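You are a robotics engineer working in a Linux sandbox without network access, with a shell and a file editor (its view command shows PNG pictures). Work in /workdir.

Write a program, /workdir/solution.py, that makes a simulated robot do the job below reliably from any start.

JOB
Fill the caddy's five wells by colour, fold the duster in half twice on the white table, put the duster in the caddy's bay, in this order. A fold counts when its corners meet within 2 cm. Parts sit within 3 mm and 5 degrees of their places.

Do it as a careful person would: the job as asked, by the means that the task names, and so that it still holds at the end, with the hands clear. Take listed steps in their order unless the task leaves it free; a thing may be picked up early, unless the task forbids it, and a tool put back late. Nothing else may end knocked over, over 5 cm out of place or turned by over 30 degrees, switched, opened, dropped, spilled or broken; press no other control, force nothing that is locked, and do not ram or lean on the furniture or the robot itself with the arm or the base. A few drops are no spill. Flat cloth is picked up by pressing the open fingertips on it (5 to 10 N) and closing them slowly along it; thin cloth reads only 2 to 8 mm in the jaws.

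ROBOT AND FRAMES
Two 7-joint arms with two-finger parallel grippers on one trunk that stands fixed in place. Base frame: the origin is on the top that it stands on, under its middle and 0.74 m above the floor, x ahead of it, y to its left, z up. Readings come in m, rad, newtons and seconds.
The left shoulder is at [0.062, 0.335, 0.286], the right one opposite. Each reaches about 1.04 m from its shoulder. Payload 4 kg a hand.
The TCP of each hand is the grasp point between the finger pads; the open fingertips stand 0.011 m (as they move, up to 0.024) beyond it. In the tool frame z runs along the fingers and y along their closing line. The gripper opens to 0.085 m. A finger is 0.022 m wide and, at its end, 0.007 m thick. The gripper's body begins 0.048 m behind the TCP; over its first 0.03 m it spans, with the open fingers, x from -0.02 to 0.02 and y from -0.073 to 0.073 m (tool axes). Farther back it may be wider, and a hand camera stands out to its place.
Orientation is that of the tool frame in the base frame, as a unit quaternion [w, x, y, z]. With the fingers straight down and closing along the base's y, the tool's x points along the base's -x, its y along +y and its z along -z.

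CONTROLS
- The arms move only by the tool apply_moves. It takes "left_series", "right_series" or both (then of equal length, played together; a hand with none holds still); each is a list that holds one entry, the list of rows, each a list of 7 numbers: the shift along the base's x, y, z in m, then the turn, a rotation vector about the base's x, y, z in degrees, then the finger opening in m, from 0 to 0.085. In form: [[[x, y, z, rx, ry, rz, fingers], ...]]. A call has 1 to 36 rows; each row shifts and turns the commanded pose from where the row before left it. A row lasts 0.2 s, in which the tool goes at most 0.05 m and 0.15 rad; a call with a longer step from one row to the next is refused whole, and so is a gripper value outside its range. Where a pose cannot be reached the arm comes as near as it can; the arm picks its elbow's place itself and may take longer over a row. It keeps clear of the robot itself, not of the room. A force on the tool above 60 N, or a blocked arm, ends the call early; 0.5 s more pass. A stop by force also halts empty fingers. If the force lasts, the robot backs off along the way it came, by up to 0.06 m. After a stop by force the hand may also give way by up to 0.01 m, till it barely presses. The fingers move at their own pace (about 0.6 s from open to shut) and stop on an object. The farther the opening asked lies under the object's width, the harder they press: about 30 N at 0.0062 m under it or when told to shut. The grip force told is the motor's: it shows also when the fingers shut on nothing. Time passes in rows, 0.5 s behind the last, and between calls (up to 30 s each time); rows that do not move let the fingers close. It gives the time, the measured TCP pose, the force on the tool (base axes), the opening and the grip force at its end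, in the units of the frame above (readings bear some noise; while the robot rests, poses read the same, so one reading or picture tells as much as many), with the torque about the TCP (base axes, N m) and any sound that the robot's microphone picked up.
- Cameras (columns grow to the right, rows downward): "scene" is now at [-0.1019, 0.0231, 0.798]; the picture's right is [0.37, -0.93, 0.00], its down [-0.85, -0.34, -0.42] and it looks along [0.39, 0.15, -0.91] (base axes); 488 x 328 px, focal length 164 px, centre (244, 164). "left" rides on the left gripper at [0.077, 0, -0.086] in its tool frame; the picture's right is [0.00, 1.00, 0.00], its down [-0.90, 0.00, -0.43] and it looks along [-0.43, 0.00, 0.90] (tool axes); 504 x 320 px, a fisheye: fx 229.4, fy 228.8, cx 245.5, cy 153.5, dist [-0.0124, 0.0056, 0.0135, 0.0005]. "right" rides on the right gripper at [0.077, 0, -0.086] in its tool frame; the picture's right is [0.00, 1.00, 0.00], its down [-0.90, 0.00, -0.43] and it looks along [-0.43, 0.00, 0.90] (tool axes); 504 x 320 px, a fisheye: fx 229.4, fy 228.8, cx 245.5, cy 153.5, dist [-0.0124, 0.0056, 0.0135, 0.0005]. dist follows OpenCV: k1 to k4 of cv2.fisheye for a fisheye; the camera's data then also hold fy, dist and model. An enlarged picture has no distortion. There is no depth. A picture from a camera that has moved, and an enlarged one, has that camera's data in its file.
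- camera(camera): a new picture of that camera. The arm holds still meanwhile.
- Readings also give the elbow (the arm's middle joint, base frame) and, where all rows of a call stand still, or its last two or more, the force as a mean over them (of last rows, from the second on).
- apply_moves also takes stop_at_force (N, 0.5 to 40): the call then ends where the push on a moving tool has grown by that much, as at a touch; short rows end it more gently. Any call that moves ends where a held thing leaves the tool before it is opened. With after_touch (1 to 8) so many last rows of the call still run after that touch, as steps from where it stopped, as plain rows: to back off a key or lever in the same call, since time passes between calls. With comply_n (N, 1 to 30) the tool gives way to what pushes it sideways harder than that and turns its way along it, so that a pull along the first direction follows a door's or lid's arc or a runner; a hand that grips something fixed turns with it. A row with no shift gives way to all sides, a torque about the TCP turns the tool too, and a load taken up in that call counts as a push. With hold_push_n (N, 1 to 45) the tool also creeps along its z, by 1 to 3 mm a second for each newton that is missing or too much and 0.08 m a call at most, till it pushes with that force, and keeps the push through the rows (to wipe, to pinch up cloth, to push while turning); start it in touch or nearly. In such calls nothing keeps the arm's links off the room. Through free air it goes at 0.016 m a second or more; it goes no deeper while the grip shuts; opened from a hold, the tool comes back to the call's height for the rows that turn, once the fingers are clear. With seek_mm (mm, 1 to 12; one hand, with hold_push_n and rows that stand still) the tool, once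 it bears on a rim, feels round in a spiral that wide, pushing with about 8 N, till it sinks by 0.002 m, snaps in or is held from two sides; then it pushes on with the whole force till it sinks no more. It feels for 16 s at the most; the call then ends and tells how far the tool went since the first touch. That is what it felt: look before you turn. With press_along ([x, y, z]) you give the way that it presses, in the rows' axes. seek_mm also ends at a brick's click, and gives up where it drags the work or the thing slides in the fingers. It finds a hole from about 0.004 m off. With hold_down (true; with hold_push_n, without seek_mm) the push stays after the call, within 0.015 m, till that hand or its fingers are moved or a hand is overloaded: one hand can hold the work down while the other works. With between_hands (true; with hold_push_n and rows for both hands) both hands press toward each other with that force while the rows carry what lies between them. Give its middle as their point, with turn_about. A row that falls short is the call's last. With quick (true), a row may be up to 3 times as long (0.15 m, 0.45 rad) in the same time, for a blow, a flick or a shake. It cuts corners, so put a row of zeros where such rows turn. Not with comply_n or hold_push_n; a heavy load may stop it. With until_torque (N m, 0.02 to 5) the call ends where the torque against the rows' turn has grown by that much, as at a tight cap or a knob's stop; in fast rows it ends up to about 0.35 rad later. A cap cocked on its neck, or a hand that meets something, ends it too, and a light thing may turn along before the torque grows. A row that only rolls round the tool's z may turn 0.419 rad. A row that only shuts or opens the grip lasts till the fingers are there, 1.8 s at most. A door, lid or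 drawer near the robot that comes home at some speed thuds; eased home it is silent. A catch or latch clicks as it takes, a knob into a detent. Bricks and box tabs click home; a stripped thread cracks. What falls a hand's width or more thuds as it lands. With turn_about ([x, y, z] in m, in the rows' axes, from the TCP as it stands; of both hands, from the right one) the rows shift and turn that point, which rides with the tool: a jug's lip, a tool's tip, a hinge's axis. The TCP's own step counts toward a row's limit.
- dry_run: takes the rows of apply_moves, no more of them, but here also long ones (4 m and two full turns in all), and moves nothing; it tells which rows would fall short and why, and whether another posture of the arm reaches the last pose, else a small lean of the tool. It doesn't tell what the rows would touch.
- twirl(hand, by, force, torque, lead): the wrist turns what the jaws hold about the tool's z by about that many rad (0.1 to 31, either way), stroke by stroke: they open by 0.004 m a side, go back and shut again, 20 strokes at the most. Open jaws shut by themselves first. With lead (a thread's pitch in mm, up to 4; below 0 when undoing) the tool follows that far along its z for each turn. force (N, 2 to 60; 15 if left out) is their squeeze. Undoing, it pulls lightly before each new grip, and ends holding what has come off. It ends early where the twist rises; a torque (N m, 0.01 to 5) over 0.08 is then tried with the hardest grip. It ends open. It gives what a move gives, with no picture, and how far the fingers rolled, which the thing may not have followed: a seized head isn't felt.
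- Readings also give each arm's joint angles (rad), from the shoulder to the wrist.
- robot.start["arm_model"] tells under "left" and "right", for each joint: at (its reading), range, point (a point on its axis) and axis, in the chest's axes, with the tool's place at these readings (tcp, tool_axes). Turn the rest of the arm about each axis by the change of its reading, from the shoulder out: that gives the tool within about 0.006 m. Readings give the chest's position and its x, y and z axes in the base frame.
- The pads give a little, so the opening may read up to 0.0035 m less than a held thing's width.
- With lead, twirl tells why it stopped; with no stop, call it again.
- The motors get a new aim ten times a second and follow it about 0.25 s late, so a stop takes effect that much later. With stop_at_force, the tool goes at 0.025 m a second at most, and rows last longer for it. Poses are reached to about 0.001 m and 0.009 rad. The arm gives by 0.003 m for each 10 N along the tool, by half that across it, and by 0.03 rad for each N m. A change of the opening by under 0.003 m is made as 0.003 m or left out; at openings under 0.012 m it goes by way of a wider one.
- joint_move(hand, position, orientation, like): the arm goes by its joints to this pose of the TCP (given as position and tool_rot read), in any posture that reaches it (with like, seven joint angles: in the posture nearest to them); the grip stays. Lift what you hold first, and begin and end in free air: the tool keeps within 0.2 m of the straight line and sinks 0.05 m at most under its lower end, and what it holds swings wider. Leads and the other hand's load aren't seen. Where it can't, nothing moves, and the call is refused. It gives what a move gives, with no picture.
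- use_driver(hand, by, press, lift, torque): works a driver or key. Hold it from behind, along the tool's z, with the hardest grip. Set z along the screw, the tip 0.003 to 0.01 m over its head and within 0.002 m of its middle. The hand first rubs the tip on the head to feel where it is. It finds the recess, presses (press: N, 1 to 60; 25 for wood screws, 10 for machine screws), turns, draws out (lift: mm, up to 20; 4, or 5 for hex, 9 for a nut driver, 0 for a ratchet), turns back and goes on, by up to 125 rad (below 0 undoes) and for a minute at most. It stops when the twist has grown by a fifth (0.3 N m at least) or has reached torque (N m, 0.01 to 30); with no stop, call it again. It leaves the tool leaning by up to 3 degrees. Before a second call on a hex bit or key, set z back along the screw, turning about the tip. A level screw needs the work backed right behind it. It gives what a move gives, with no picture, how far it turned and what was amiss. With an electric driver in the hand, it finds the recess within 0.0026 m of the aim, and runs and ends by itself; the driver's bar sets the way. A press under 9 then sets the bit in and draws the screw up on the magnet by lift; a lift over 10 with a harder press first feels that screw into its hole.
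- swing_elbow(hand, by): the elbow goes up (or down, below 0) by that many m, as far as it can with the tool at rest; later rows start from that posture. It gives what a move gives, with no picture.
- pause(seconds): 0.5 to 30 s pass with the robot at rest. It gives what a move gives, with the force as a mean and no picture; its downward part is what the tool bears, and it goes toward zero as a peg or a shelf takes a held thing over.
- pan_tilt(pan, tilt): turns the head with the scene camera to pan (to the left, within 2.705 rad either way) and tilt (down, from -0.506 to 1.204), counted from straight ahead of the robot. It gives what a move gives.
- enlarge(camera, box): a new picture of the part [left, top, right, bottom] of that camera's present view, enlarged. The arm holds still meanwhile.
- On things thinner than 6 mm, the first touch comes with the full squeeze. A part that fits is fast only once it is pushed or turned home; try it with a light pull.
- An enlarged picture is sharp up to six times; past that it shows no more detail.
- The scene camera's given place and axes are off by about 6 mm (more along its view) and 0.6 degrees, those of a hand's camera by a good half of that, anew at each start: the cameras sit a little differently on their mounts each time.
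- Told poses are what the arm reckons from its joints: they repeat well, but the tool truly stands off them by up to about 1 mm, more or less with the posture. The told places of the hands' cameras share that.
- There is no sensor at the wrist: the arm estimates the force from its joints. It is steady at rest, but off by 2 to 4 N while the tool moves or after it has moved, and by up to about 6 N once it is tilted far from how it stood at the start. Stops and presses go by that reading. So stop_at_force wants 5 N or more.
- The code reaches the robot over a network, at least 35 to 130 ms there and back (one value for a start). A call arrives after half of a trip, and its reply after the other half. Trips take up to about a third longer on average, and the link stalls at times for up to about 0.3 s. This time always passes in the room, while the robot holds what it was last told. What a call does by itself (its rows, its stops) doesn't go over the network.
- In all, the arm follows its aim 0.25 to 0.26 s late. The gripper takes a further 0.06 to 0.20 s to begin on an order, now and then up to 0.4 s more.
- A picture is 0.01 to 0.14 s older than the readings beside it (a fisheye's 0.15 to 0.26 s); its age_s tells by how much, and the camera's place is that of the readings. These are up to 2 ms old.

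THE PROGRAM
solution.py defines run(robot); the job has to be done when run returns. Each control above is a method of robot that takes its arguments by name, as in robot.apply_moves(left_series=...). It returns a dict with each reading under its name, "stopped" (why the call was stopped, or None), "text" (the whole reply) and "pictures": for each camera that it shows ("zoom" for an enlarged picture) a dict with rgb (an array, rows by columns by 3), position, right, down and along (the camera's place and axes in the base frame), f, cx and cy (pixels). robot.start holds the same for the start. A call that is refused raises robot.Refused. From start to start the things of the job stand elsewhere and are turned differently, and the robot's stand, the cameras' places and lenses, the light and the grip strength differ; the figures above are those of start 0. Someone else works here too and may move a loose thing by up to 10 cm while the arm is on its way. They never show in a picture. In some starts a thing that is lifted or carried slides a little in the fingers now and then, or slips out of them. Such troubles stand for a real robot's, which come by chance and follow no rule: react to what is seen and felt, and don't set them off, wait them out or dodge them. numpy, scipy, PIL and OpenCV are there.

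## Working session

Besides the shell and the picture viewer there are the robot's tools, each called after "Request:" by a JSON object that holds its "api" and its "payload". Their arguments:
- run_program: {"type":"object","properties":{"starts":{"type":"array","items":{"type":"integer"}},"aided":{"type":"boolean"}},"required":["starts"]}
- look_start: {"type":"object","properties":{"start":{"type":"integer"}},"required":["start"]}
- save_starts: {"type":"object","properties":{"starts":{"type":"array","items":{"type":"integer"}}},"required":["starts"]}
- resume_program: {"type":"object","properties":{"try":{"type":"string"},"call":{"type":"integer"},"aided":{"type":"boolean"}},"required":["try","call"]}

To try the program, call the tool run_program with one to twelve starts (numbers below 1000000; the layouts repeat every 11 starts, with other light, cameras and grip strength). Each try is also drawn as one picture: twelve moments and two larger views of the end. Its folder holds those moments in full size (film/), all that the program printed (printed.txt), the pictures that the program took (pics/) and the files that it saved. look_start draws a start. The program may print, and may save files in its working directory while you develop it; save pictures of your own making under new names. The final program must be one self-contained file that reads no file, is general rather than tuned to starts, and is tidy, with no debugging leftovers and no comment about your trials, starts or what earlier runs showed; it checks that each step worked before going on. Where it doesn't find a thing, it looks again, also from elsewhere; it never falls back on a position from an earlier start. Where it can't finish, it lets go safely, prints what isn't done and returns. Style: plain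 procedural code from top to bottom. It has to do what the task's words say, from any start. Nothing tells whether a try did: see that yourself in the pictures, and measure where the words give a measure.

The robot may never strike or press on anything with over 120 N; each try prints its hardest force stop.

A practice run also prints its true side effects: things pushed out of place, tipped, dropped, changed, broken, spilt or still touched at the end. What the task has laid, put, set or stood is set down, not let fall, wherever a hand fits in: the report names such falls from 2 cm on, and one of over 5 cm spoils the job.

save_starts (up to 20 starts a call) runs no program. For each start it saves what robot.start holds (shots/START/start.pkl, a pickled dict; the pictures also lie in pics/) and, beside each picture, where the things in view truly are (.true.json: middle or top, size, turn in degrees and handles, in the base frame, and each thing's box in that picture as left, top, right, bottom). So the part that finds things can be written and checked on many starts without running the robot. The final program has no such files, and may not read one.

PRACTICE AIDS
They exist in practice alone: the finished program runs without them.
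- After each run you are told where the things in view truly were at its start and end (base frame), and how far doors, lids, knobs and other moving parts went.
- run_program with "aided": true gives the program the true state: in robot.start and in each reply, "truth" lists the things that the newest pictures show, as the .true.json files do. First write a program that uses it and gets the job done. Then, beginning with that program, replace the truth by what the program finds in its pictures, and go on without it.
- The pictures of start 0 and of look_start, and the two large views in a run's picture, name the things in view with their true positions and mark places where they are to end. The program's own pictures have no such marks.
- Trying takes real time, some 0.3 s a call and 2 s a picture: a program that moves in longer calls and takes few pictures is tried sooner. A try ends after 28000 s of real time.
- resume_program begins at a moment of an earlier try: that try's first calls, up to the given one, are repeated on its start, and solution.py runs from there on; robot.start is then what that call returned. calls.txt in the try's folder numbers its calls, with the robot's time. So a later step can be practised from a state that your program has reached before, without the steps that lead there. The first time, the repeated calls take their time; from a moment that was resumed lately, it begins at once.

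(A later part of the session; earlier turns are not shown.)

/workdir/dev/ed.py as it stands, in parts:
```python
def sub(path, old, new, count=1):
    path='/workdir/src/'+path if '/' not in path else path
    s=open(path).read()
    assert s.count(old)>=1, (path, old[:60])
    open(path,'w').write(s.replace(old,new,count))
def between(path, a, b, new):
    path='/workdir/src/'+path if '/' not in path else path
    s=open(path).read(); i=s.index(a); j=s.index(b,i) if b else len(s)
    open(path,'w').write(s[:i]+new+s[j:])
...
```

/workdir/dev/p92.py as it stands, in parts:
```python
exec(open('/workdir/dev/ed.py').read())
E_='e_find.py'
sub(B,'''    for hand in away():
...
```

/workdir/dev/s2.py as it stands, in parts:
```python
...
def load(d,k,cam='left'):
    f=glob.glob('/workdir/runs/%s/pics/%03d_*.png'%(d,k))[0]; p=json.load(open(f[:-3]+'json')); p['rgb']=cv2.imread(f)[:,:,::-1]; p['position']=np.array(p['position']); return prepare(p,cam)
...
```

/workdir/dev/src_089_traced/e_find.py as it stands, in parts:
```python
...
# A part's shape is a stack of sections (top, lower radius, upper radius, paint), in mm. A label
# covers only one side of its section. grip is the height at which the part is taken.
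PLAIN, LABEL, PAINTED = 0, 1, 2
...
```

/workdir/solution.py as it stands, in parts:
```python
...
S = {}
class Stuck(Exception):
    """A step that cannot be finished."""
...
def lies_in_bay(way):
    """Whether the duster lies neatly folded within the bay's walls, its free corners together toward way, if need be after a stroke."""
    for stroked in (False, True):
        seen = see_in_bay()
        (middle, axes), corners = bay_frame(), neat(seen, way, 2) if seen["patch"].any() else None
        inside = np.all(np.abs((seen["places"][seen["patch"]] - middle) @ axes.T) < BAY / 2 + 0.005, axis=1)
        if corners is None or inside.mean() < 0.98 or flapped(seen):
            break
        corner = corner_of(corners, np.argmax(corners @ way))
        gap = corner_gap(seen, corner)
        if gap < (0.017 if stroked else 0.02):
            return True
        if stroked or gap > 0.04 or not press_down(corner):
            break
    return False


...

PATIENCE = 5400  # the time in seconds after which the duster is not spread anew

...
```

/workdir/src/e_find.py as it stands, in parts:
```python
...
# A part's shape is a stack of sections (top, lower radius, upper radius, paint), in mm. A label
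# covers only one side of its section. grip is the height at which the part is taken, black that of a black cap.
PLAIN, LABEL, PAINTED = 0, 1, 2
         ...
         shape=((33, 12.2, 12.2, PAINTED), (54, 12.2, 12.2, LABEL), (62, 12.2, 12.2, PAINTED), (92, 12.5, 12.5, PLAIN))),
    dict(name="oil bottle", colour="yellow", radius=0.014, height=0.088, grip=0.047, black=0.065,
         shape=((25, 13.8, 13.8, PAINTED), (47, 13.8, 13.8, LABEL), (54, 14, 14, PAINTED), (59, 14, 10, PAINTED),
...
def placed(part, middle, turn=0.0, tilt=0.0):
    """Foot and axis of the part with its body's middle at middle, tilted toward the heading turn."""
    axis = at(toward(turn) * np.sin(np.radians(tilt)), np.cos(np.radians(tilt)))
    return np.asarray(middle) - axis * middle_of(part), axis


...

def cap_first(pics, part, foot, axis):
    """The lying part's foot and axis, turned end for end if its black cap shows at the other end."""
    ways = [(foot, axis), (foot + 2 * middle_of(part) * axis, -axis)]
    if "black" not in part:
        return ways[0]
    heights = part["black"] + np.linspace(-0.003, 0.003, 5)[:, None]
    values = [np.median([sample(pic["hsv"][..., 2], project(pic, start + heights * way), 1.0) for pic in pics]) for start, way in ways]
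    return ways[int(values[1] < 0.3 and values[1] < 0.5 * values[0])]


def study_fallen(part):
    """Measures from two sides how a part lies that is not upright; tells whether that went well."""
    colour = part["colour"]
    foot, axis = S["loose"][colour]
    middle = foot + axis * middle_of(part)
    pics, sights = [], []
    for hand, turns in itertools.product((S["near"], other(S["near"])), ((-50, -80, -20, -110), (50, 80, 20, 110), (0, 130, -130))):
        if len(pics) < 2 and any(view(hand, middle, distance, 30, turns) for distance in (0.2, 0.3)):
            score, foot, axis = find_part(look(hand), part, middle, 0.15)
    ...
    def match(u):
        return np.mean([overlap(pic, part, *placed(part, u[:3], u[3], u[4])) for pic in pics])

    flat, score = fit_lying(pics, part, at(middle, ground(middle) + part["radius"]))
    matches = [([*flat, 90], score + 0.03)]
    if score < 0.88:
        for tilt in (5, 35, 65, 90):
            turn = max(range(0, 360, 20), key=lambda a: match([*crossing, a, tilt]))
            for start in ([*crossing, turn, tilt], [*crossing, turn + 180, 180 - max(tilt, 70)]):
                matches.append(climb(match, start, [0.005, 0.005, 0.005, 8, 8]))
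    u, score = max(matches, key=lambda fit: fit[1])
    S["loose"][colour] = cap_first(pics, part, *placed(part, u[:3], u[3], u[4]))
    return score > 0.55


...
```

```bash
cd /workdir; d=$(find . -maxdepth 2 -name "089_start110" | head -1); echo $d; cat $d/printed.txt | head -30; wc -l $d/calls.txt; awk 'NR%15==0' $d/calls.txt | cut -c1-100 | head -50; ls -la --time-style=full-iso $d/pics | sed -n '4p;50p;100p;150p;$p'; sed -n 1,60p src/b_arm.py
```

```text
./runs/089_start110
Not done: the blue well is not filled, the duster is not folded in the bay. Why: the grease pot did not get into its well
2084 ./runs/089_start110/calls.txt
15 23.2 s pause
30 42.3 s enlarge
45 60.5 s enlarge
60 76.6 s apply_moves
75 103.0 s apply_moves
90 121.7 s apply_moves
105 141.3 s dry_run
120 163.1 s enlarge
135 179.5 s apply_moves
150 203.1 s apply_moves
165 221.9 s pause
180 253.9 s enlarge
195 268.7 s pause
210 287.4 s camera
225 306.2 s pause
240 330.8 s pause
255 350.8 s apply_moves
270 367.2 s dry_run
285 389.7 s camera
300 411.6 s apply_moves
315 433.6 s pause
330 458.0 s pause
345 477.6 s camera
360 495.8 s pause
375 519.1 s pause
390 536.9 s apply_moves
405 552.2 s dry_run
420 575.8 s camera
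435 597.8 s apply_moves
450 619.3 s pause
465 637.7 s camera
480 656.5 s dry_run
495 675.0 s camera
510 699.3 s camera
525 718.9 s pause
540 739.0 s dry_run
555 760.7 s camera
570 783.1 s apply_moves
585 802.7 s pause
600 820.5 s camera
615 839.4 s dry_run
630 857.6 s camera
645 880.2 s camera
660 900.0 s pause
675 919.2 s apply_moves
690 936.8 s dry_run
705 959.1 s dry_run
720 979.5 s camera
735 1002.9 s camera
750 1022.1 s dry_run
-rw-r--r-- 1 agent agent    264 1970-01-01 00:00:00.000000000 +0000 000_left.json
-rw-r--r-- 1 agent agent    278 1970-01-01 00:00:00.000000000 +0000 061_right.json
-rw-r--r-- 1 agent agent    277 1970-01-01 00:00:00.000000000 +0000 1064_left.json
-rw-r--r-- 1 agent agent    278 1970-01-01 00:00:00.000000000 +0000 1150_left.json
-rw-r--r-- 1 agent agent 171554 1970-01-01 00:00:00.000000000 +0000 998_zoom.png
# ---------------------------------------------------------------- arms
# A pose is [x, y, z, yaw, lean, side, opening]: the camera's side of the tool faces the heading
# yaw, the wrist leans that way by lean and sideways by side (degrees). Yaw is not wrapped, so that
# it also tells how the wrist is wound.

UPPER_ARM, FOREARM, WRIST_TO_TCP = 0.421, 0.314, 0.3095
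CELL = 0.01
MAP_X, MAP_Y = np.arange(-0.3, 0.85, CELL), np.arange(-0.95, 0.96, CELL)
MAP = np.dstack(np.meshgrid(MAP_X, MAP_Y, indexing="ij"))
POST = [([0.01, 0, 0], [0.01, 0, 0.09], 0.05), ([0, 0, 0.1], [-0.08, 0, 0.7], 0.035)]


def make_pose(xy, z, yaw, lean=0.0, side=0.0, opening=OPEN):
    return np.array([xy[0], xy[1], z, yaw, lean, side, opening], float)


def changed(pose, shift=(0, 0, 0), z=None, opening=None):
    new = pose.copy()
    new[:len(shift)] += shift
    if z is not None:
        new[2] = z
    if opening is not None:
        new[6] = opening
    return new


def axes_of(pose):
    return Rotation.from_euler("ZYX", pose[..., 3:6], degrees=True).as_matrix() * [1.0, -1.0, -1.0]


def tipping(way, angle):
    """The turn that tips an upright tool so that its wrist leads along way."""
    return Rotation.from_rotvec(np.cross(UP, at(way, 0)) * np.radians(angle)).as_matrix()


def oriented(pose, axes):
    """The pose with the tool's axes replaced, its yaw wound as before."""
    yaw, lean, side = Rotation.from_matrix(axes * [1, -1, -1]).as_euler("ZYX", degrees=True)
    return make_pose(pose, pose[2], pose[3] + wrap(yaw - pose[3]), lean, side, pose[6])


def wrist_of(pose):
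    return pose[..., :3] - WRIST_TO_TCP * axes_of(pose)[..., 2]


def bearing(hand, pose):
    """Heading of the wrist as seen from the shoulder."""
    return heading(wrist_of(pose) - S["shoulder"][hand])


def wound(hand, pose):
    """The same pose with the yaw at which the wrist is wound least."""
    new = pose.copy()
    new[3] = bearing(hand, pose) + wrap(pose[3] - bearing(hand, pose))
    return new


def measured_axes(hand):
    w, x, y, z = S["now"][hand + "_tool_rot"]
    return Rotation.from_quat([x, y, z, w]).as_matrix()
```

```bash
cd /workdir; python3 - <<'E'
exec(open('dev/ed.py').read())
E='e_find.py'
sub(E,"is taken, black that of a black cap.","is taken.")
sub(E," black=0.065,","")
between(E,"def cap_first(","def study_fallen(","")
sub(E,"cap_first(pics, part, *placed(part, u[:3], u[3], u[4]))","placed(part, u[:3], u[3], u[4])")
sub(I,"(0.017 if stroked else 0.02)","(0.017 if stroked else 0.019)")
sub(I,"PATIENCE = 5400","PATIENCE = 9000")
E
cat src/*.py > solution.py; cp solution.py dev/final_090.py; python3 -m py_compile solution.py && python3 dev/lint.py | grep -v shadows; diff dev/final_089.py solution.py; grep -n "unwind(" solution.py; sed -n 440,486p solution.py; cat dev/resume.py | head -40
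```

```text
unused top []
plan_first_fold unused {'grips'}
['_tool_rot', '_series', 'fall short', 'text', '_width', '_elbow', 'down', 'along', 'dist', 'cx', 'cy', 'zoom', 'initial_simplex', 'xatol', 'fatol', ' if keys else ', 'glue stick', 'oil bottle', 'nozzle tube', 'paste bottle', 'grease pot', 'lay', 'seek_mm', 'the duster was not found on the table', 'nearest', 'left the tool', 'it did not come to lie neatly', 'arm_model', 'point', 'chest position']
long []
446c446
<     """Parks the arm by its joints, elbow up and wrist unwound; tells whether that could be done."""
---
>     """Parks the arm by its joints, elbow up and wrist unwound, if the robot finds a way."""
454c454
<         return False
---
>         return
456d455
<     return True
478,480c477,482
<     for hand in away():
<         if not travel(hand, parked(hand)) and not unwind(hand):
<             raise Stuck(f"the {hand} arm can't get out of the way")
---
>     for _ in range(2):
>         for hand in away():
>             if not travel(hand, parked(hand)):
>                 unwind(hand)
>     if away():
>         raise Stuck(f"the {away()[0]} arm can't get out of the way")
1389a1392,1403
> def seated_nearby(part):
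>     """Whether the part stands on its well's floor a little off the well's noted place, which is then corrected."""
>     well = S["wells"][part["colour"]]
>     pic = look(S["near"], around(well, 0.045, 0, part["height"] + 0.02))
>     (place, down), (_, perched) = (climb(lambda xy: match_in_well(pic, part, xy, z), well, [0.002, 0.002])
>                                    for z in (WELL_FLOOR, WELL_FLOOR + 0.012))
>     found = down > max(perched, 0.7) and np.linalg.norm(place - well) < 0.012
>     if found:
>         S["wells"][part["colour"]] = place
>     return found
> 
> 
1395c1409
<     return seated(part)
---
>     return seated(part) or seated_nearby(part)
2720c2734
<         if gap < (0.017 if stroked else 0.02):
---
>         if gap < (0.017 if stroked else 0.019):
2729c2743
< PATIENCE = 5400  # the time in seconds after which the duster is not spread anew
---
> PATIENCE = 9000  # the time in seconds after which the duster is not spread anew
445:def unwind(hand):
480:                unwind(hand)
486:            unwind(hand)
2871:            unwind(hand)
    now, shoulder = S["aim"][hand], S["shoulder"][hand][:2]
    move(hand, changed(now, z=max(now[2], 0.33)))
    move(hand, make_pose(shoulder + 0.36 * toward(np.clip(heading(now[:2] - shoulder), -35, 35)), 0.39, now[3], opening=now[6]))


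def unwind(hand):
    """Parks the arm by its joints, elbow up and wrist unwound, if the robot finds a way."""
    goal, s = parked(hand), -1 if hand == "left" else 1
    x, y, z, w = Rotation.from_matrix(axes_of(goal)).as_quat()
    first = s * np.radians(bearing(hand, goal))
    try:
        S["now"] = S["robot"].joint_move(hand=hand, position=goal[:3].tolist(), orientation=[w, x, y, z],
                                         like=[first, 0.2, 0, 1.5, 0, 1.4, s * np.radians(goal[3]) - first])
    except S["robot"].Refused:
        return
    resync(hand)


def raise_elbow(hand):
    """Swings the elbow up again where it has wandered off to the side."""
    if np.linalg.norm(posture(hand, S["aim"][hand])[0][0] - S["now"][hand + "_elbow"]) > 0.06:
        try:
            S["now"] = S["robot"].swing_elbow(hand=hand, by=0.3)
        except S["robot"].Refused:
            pass


def park(*hands, drift=0.85):
    """Takes the hands up and aside, out of the head camera's view, and unwinds an arm whose third joint is off by over drift."""
    def away():
        return [hand for hand in hands if np.abs(S["aim"][hand] - parked(hand))[:3].max() > 0.01]

    for hand in away():
        raise_elbow(hand)
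    travel_together({hand: parked(hand) for hand in away()}, 0.14, obstacles())
    for hand in away():
        draw_in(hand)
    for _ in range(2):
        for hand in away():
            if not travel(hand, parked(hand)):
                unwind(hand)
    if away():
        raise Stuck(f"the {away()[0]} arm can't get out of the way")
    for hand in hands:
        joints = S["now"][hand + "_joint angles"]
        if not -0.35 < joints[1] < 0.1 or abs(joints[2]) > drift or abs(joints[4]) > 1:
            unwind(hand)

# ---- practice only: go on from a saved state
def restore(robot):
    import glob, pickle
    for f in ["/workdir/runs/" + r for r in open("/workdir/dev/states.txt").read().split()]:
        try: d = pickle.load(open(f, "rb"))
        except Exception: continue
        n = d.get("now")
        if n and abs(n["time_s"] - robot.start["time_s"]) < 4 and all(np.allclose(n[h + "_position"], robot.start[h + "_position"], atol=0.002) for h in HANDS):
            S.clear(); S.update(d); S["robot"] = robot; S["now"] = robot.start
            _T["n"] = d["calls"]; trace("restored", f)
            return
    raise RuntimeError("no state at %s" % robot.start["time_s"])
def run(robot):
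    restore(robot)
    try:
        experiment()
    except Stuck as trouble:
        print("Not done:", trouble)
def true_corners():
    return np.array(_T["truth"]["duster"]["own_corners"])
def shot(tag, camera="scene", points=None):
    if points is None and camera == "scene": points = [[x, y, 0] for x in (0.03, 0.5) for y in (-0.33, 0.33)]
    pic = look(camera, points)
    _T["k"] = _T.get("k", 0) + 1
    cv2.imwrite("s%02d_%s.png" % (_T["k"], tag), pic["rgb"][:, :, ::-1])
    t = _T["truth"].get("duster", {})
    trace("shot", _T["k"], tag, t.get("own_corners"), t.get("lies_open"), t.get("top_z"))
    import pickle
    pickle.dump((tag, {k: v for k, v in pic.items() if k not in ("hsv", "balanced")}, t, S["white"].get(camera)), open("s%02d.pk" % _T["k"], "wb"))
    return pic
def adopt(robot, f):
    import pickle
    d = pickle.load(open("/workdir/runs/" + f + "/end.pkl", "rb"))
    S.clear(); S.update(d); S["robot"] = robot; S["now"] = robot.start
    rest()
    for h in HANDS:
        S["aim"][h] = make_pose((0, 0), 0, 0, opening=S["now"][h + "_width"] if S["now"][h + "_width"] > 0.012 and S["now"][h + "_grip_force"] < 5 else 0.0); resync(h)
def run(robot):
    names = open("/workdir/dev/states.txt").read().split()
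```

```bash
cd /workdir; grep -n "^def rest\|^def look\b\|^def look(\|^def move(\|^def call\|^def seated\|^def found_in_well\|^def fill_wells" solution.py; sed -n '/^def seated(/,/^def fill_wells/p' solution.py | head -170; sed -n '/^def fill_wells/,/^# ----/p' solution.py; tail -3 runs/089_start110/calls.txt
```

```text
346:def move(hand, *stops, step=0.04, **options):
362:def rest(seconds=0.5):
576:def look(camera, points=None):
1384:def seated(part):
1392:def seated_nearby(part):
1404:def found_in_well(part):
1491:def fill_wells():
def seated(part):
    """Whether the near hand's camera shows the part standing on its well's floor."""
    well = S["wells"][part["colour"]]
    pic = look(S["near"], around(well, 0.04, 0, part["height"] + 0.02))
    down, perched = (match_in_well(pic, part, well, z) for z in (WELL_FLOOR, WELL_FLOOR + 0.012))
    return down > max(perched, 0.55) or down > max(perched + 0.12, 0.45)


def seated_nearby(part):
    """Whether the part stands on its well's floor a little off the well's noted place, which is then corrected."""
    well = S["wells"][part["colour"]]
    pic = look(S["near"], around(well, 0.045, 0, part["height"] + 0.02))
    (place, down), (_, perched) = (climb(lambda xy: match_in_well(pic, part, xy, z), well, [0.002, 0.002])
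                                   for z in (WELL_FLOOR, WELL_FLOOR + 0.012))
    found = down > max(perched, 0.7) and np.linalg.norm(place - well) < 0.012
    if found:
        S["wells"][part["colour"]] = place
    return found


def found_in_well(part):
    """Looks from the side whether a part that is missing stands in its well."""
    if not view(S["near"], at(S["wells"][part["colour"]], 0.03), 0.25, 35, (0, 30, -30, 60, -60)):
        return False
    refind_wells(look(S["near"]))
    return seated(part) or seated_nearby(part)


def follow_caddy(pic):
    """Measures anew where the filled caddy stands, by the parts in its wells; tells whether they showed."""
    wells = np.array([S["wells"][part["colour"]] for part in PARTS])
    middle = wells.mean(0)

    def moved(u):
        return middle + u[:2] + turned(wells - middle, u[2])

    def match(u):
        return np.mean(sorted(match_in_well(pic, part, well) for part, well in zip(PARTS, moved(u)))[2:])

    starts = [np.zeros(3)]
    if match(starts[0]) > 0.55:
        return True
    for part, well in zip(PARTS, wells):
        _, _, stats, centres = cv2.connectedComponentsWithStats((colour_map(pic, part["colour"]) > 0.5).astype(np.uint8))
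        for index in 1 + np.argsort(-stats[1:, cv2.CC_STAT_AREA])[:2]:
            xy = on_level(pic, centres[index], middle_of(part))[:2]
            starts += [np.append(xy - middle - turned(well - middle, turn), turn) for turn in range(-30, 31, 5)]
    u, score = climb(match, max(starts, key=match), [0.003, 0.003, 1.5])
    if score > 0.55:
        S["wells"] = {part["colour"]: well for part, well in zip(PARTS, moved(u))}
    return score > 0.55


def follow_well(part):
    """Measures the part's well from over it and moves the others with it; tells whether it was where expected."""
    hand, well = S["near"], S["wells"][part["colour"]]
    xy, score = find_well(look(hand, around(well, 0.035, 0, WELL_TOP)), part, well, 0.012)
    if score > 0.25:
        S["wells"] = {colour: place + xy - well for colour, place in S["wells"].items()}
        return True
    move(hand, changed(S["aim"][hand], z=0.22), step=0.025)
    rest()
    refind_wells(look(hand))
    return False


def put_in_well(part):
    """Carries the part in the jaws to its well and sets it in."""
    hand, colour = S["near"], part["colour"]
    lean = measured(hand)[4] - tilt_toward(held_at(hand)[1], measured(hand)[3])
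    for _ in range(3):
        if not carry(hand, part, over_well(part, lean, lowest_hang(part) + WELL_TOP + 0.025)):
            return
        ready = follow_well(part)
        if ready:
            break
    if not (refit_held(hand, part) and ready):
        set_aside(hand, part, True)
        return
    well = S["wells"][colour]
    S["aim"][hand] = measured(hand)
    above = changed(S["aim"][hand], at(well, WELL_TOP + 0.012) - held_at(hand)[0])
    move(hand, above, above, step=0.02)
    if lost(hand, part):
        return
    for _ in range(3):
        off = well - held_at(hand)[0][:2]
        if np.linalg.norm(off) < 0.0004:
            break
        move(hand, changed(S["aim"][hand], (*off * 0.8, -0.002)))
    move(hand, changed(S["aim"][hand], (0, 0, WELL_FLOOR - held_at(hand)[0][2])), step=0.003, stop_at_force=7)
    for search in ({}, {"seek_mm": 4}):
        if held_at(hand)[0][2] > 0.014 and holds_part(hand, part):
            play({hand: np.array([S["aim"][hand]] * 3)}, hold_push_n=8, press_along=[0, 0, -1], **search)
    if held_at(hand)[0][2] > 0.017 and holds_part(hand, part):
        set_aside(hand, part, True)
        return
    well = held_at(hand)[0][:2]
    release(hand, part)
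    rest()
    S["wells"][colour] = well
    if seated(part):
        S["filled"].add(colour)
    else:
        S["loose"][colour] = placed(part, at(well, 0.04), 0, 30)


def fill_wells():
def fill_wells():
    for part in PARTS:
        colour, failures = part["colour"], []
        for attempt in range(30):
            if attempt and colour not in S["loose"] and found_in_well(part):
                S["filled"].add(colour)
                break
            if colour not in S["loose"]:
                survey([part])
            if colour not in S["loose"]:
                S["ruled out"].clear()
                continue
            if not upright(S["loose"][colour][1]) and not study_fallen(part):
                del S["loose"][colour]
                continue
            foot, axis = S["loose"][colour]
            aim, hand, poses = choose_grip(part, foot, axis, failures)
            if aim is None:
                shifts = (nudge, draw_from_wall) if attempt % 3 == 2 else (draw_from_wall, nudge)
                if not any(shift(part) for shift in shifts) and not failures:
                    raise Stuck(f"the {part['name']} can't be gripped where it is")
                failures.clear()
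                continue
            park(other(hand))
            if not take(hand, part, poses):
                failures.append((aim, hand, foot))
            elif aim == "well":
                put_in_well(part)
            else:
                set_aside(hand, part, aim == "stand")
            if colour in S["filled"]:
                survey([])
                break
        else:
            raise Stuck(f"the {part['name']} did not get into its well")


# ---------------------------------------------------------------- seeing the duster
2082 2814.7 s apply_moves
2083 2816.2 s apply_moves
2084 2817.9 s apply_moves
```

```bash
cd /workdir; cp dev/final_090.py solution.py; cat >> solution.py <<'E'


# ---- practice only: time cap and notes
import time as _time
_T0, _look, _nearby, _fill = _time.time(), look, seated_nearby, fill_wells
def look(camera, points=None):
    if S["now"]["time_s"] > 750 or _time.time() - _T0 > 1150:
        raise Stuck("PRACTICE CAP at sim %.0f s, wall %.0f s" % (S["now"]["time_s"], _time.time() - _T0))
    return _look(camera, points)
def seated_nearby(part):
    found = _nearby(part)
    print("seated_nearby", part["name"], found, S["now"]["time_s"])
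    return found
def fill_wells():
    _fill()
    print("wells filled at", S["now"]["time_s"], sorted(S["filled"]))
E
python3 -m py_compile solution.py
```

```text
(no output)
```

Request:
{"api": "resume_program", "payload": {"try": "089_start110", "call": 0}}

```text
refused: call: 1 to 2084 in that try
```

```bash
cd /workdir; cp solution.py dev/capped_090.py; cp dev/final_090.py solution.py
```

```text
(no output)
```

Request:
{"api": "save_starts", "payload": {"starts": [110]}}

```text
shots/110: start.pkl, pics/000_scene.true.json, pics/000_right.true.json, pics/000_left.true.json
```

```bash
cd /workdir; head -3 runs/089_start110/calls.txt; ls shots/110; cp dev/capped_090.py solution.py; cat >> solution.py <<'E'
_run = run
def run(robot):
    import pickle
    class Proxy:
        start = pickle.load(open("/workdir/shots/110/start.pkl", "rb"))
        Refused = robot.Refused
        used = False
        def __getattr__(self, name):
            if not Proxy.used:
                Proxy.used = True
                print("first call taken as replayed:", name)
                return lambda **k: robot.start
            return getattr(robot, name)
    _run(Proxy())
E
python3 -m py_compile solution.py; cp solution.py dev/capped_090b.py
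```

```text
1 1.1 s apply_moves
2 2.7 s apply_moves
3 2.8 s dry_run
pics
start.pkl
```

Request:
{"api": "resume_program", "payload": {"try": "089_start110", "call": 1}}

```text
start 110: the program ran to its end; ended at 675 s after 410 calls; force stops 0; side effects: none; picture: runs/091_start110/film.png
truly, at the start (base frame, m): glue stick middle [0.2, -0.156, 0.046], turned 148.0 degrees; oil bottle middle [0.321, -0.166, 0.044], turned 172.0 degrees; nozzle tube middle [0.341, 0.064, 0.031], turned -173.0 degrees; paste bottle middle [0.297, 0.059, 0.035], turned 175.0 degrees; grease pot middle [0.155, -0.233, 0.025], turned 61.0 degrees; duster middle [0.21, 0.152, 0.023], its own corners [[0.247, 0.157, 0.001], [0.182, 0.23, 0.001], [0.243, 0.175, 0.001], [0.152, 0.025, 0.001]], 18% lying open; white table top [0.09, 0.2, 0.0], turned -90.0 degrees; caddy's bay top [0.273, 0.525, 0.004], turned -90.0 degrees; care caddy middle [0.24, 0.525, 0.011], turned 90.0 degrees
truly, at the end (base frame, m): grease pot middle [0.137, 0.612, 0.029], turned 157.0 degrees; duster middle [0.26, -0.002, 0.002], its own corners [[0.104, 0.16, 0.001], [0.107, -0.141, 0.002], [0.413, -0.158, 0.001], [0.389, 0.129, 0.019]], 97% lying open; white table top [0.09, 0.2, 0.0], turned -90.0 degrees; caddy's bay top [0.273, 0.527, 0.004], turned -90.0 degrees; care caddy middle [0.241, 0.527, 0.011], turned 90.0 degrees
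first call taken as replayed: apply_moves
wells filled at 349.7 ['blue', 'green', 'purple', 'red', 'yellow']
Not done: the duster is not folded in the bay. Why: PRACTICE CAP at sim 667 s, wall 1155 s
```

```bash
cd /workdir; cp dev/final_090.py solution.py
```

```text
(no output)
```

View /workdir/runs/091_start110/film.png

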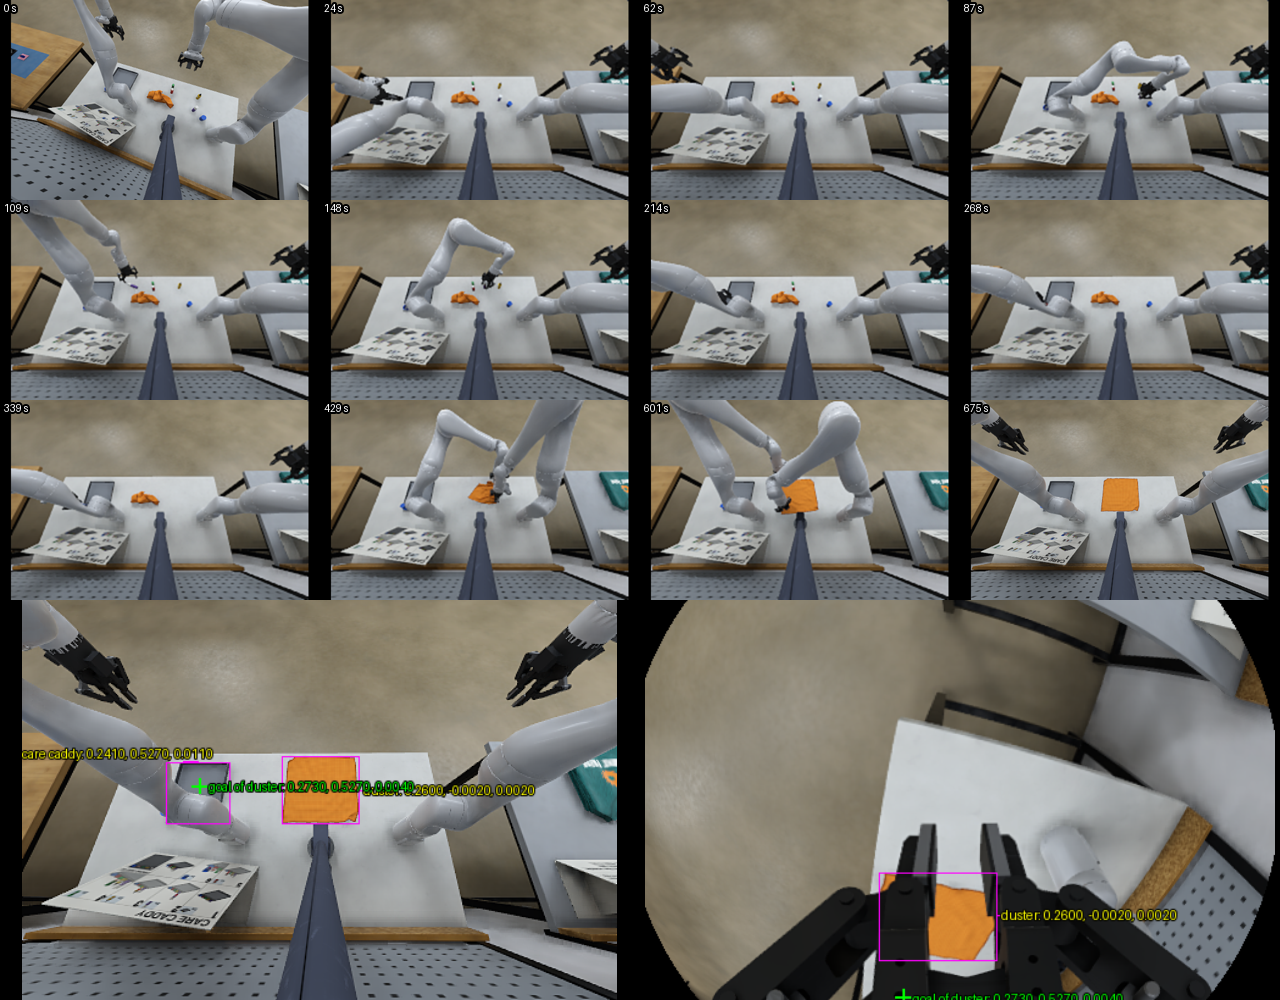

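```bash
cd /workdir; cat src/*.py | cmp - solution.py && echo "solution = src"; python3 -m py_compile solution.py && python3 -c "import solution; print(solution.run)"; grep -n "practice\|PRACTICE\|pickle\|open(\|imwrite\|truth\|trace(" solution.py; grep -n "print(" solution.py; head -20 solution.py; tail -13 solution.py; wc -l solution.py
```

```text
solution = src
<function run at 0x7f8c317a4360>
1691:    corners = four_corners(seen, hemmed=True) if share_open(seen) > 0.85 else []
1730:def share_open(seen):
2394:        S["shares"] = S["shares"] + [share_open(seen)] if span else []
2409:    runs, shares, ends = hem_runs(seen), S["shares"] + [share_open(seen)], ends_of(seen)
2428:def reopen(seen):
2812:        reopen(seen)
2902:        print(f"Not done: {', '.join(steps + ['the duster is not folded in the bay'])}. Why: {trouble}")
"""Fill the caddy's wells by colour, spread and fold the duster, lay it in the caddy's bay."""
import collections
import itertools

import cv2
import numpy as np
from scipy import ndimage, optimize
from scipy.spatial.distance import cdist
from scipy.spatial.transform import Rotation

HANDS = ("left", "right")
OPEN = 0.085
UP = np.array([0.0, 0.0, 1.0])

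# What the program knows at the moment: the robot, its last readings and what it has seen.
S = {}


class Stuck(Exception):
    """A step that cannot be finished."""


def run(robot):
    begin(robot)
    try:
        look_round()
        fill_wells()
        park(S["near"])
        fold_duster()
    except (Stuck, robot.Refused) as trouble:
        steps = [f"the {part['colour']} well is not filled" for part in PARTS if part["colour"] not in S["filled"]]
        print(f"Not done: {', '.join(steps + ['the duster is not folded in the bay'])}. Why: {trouble}")
        let_go_safely()
2903 solution.py
```

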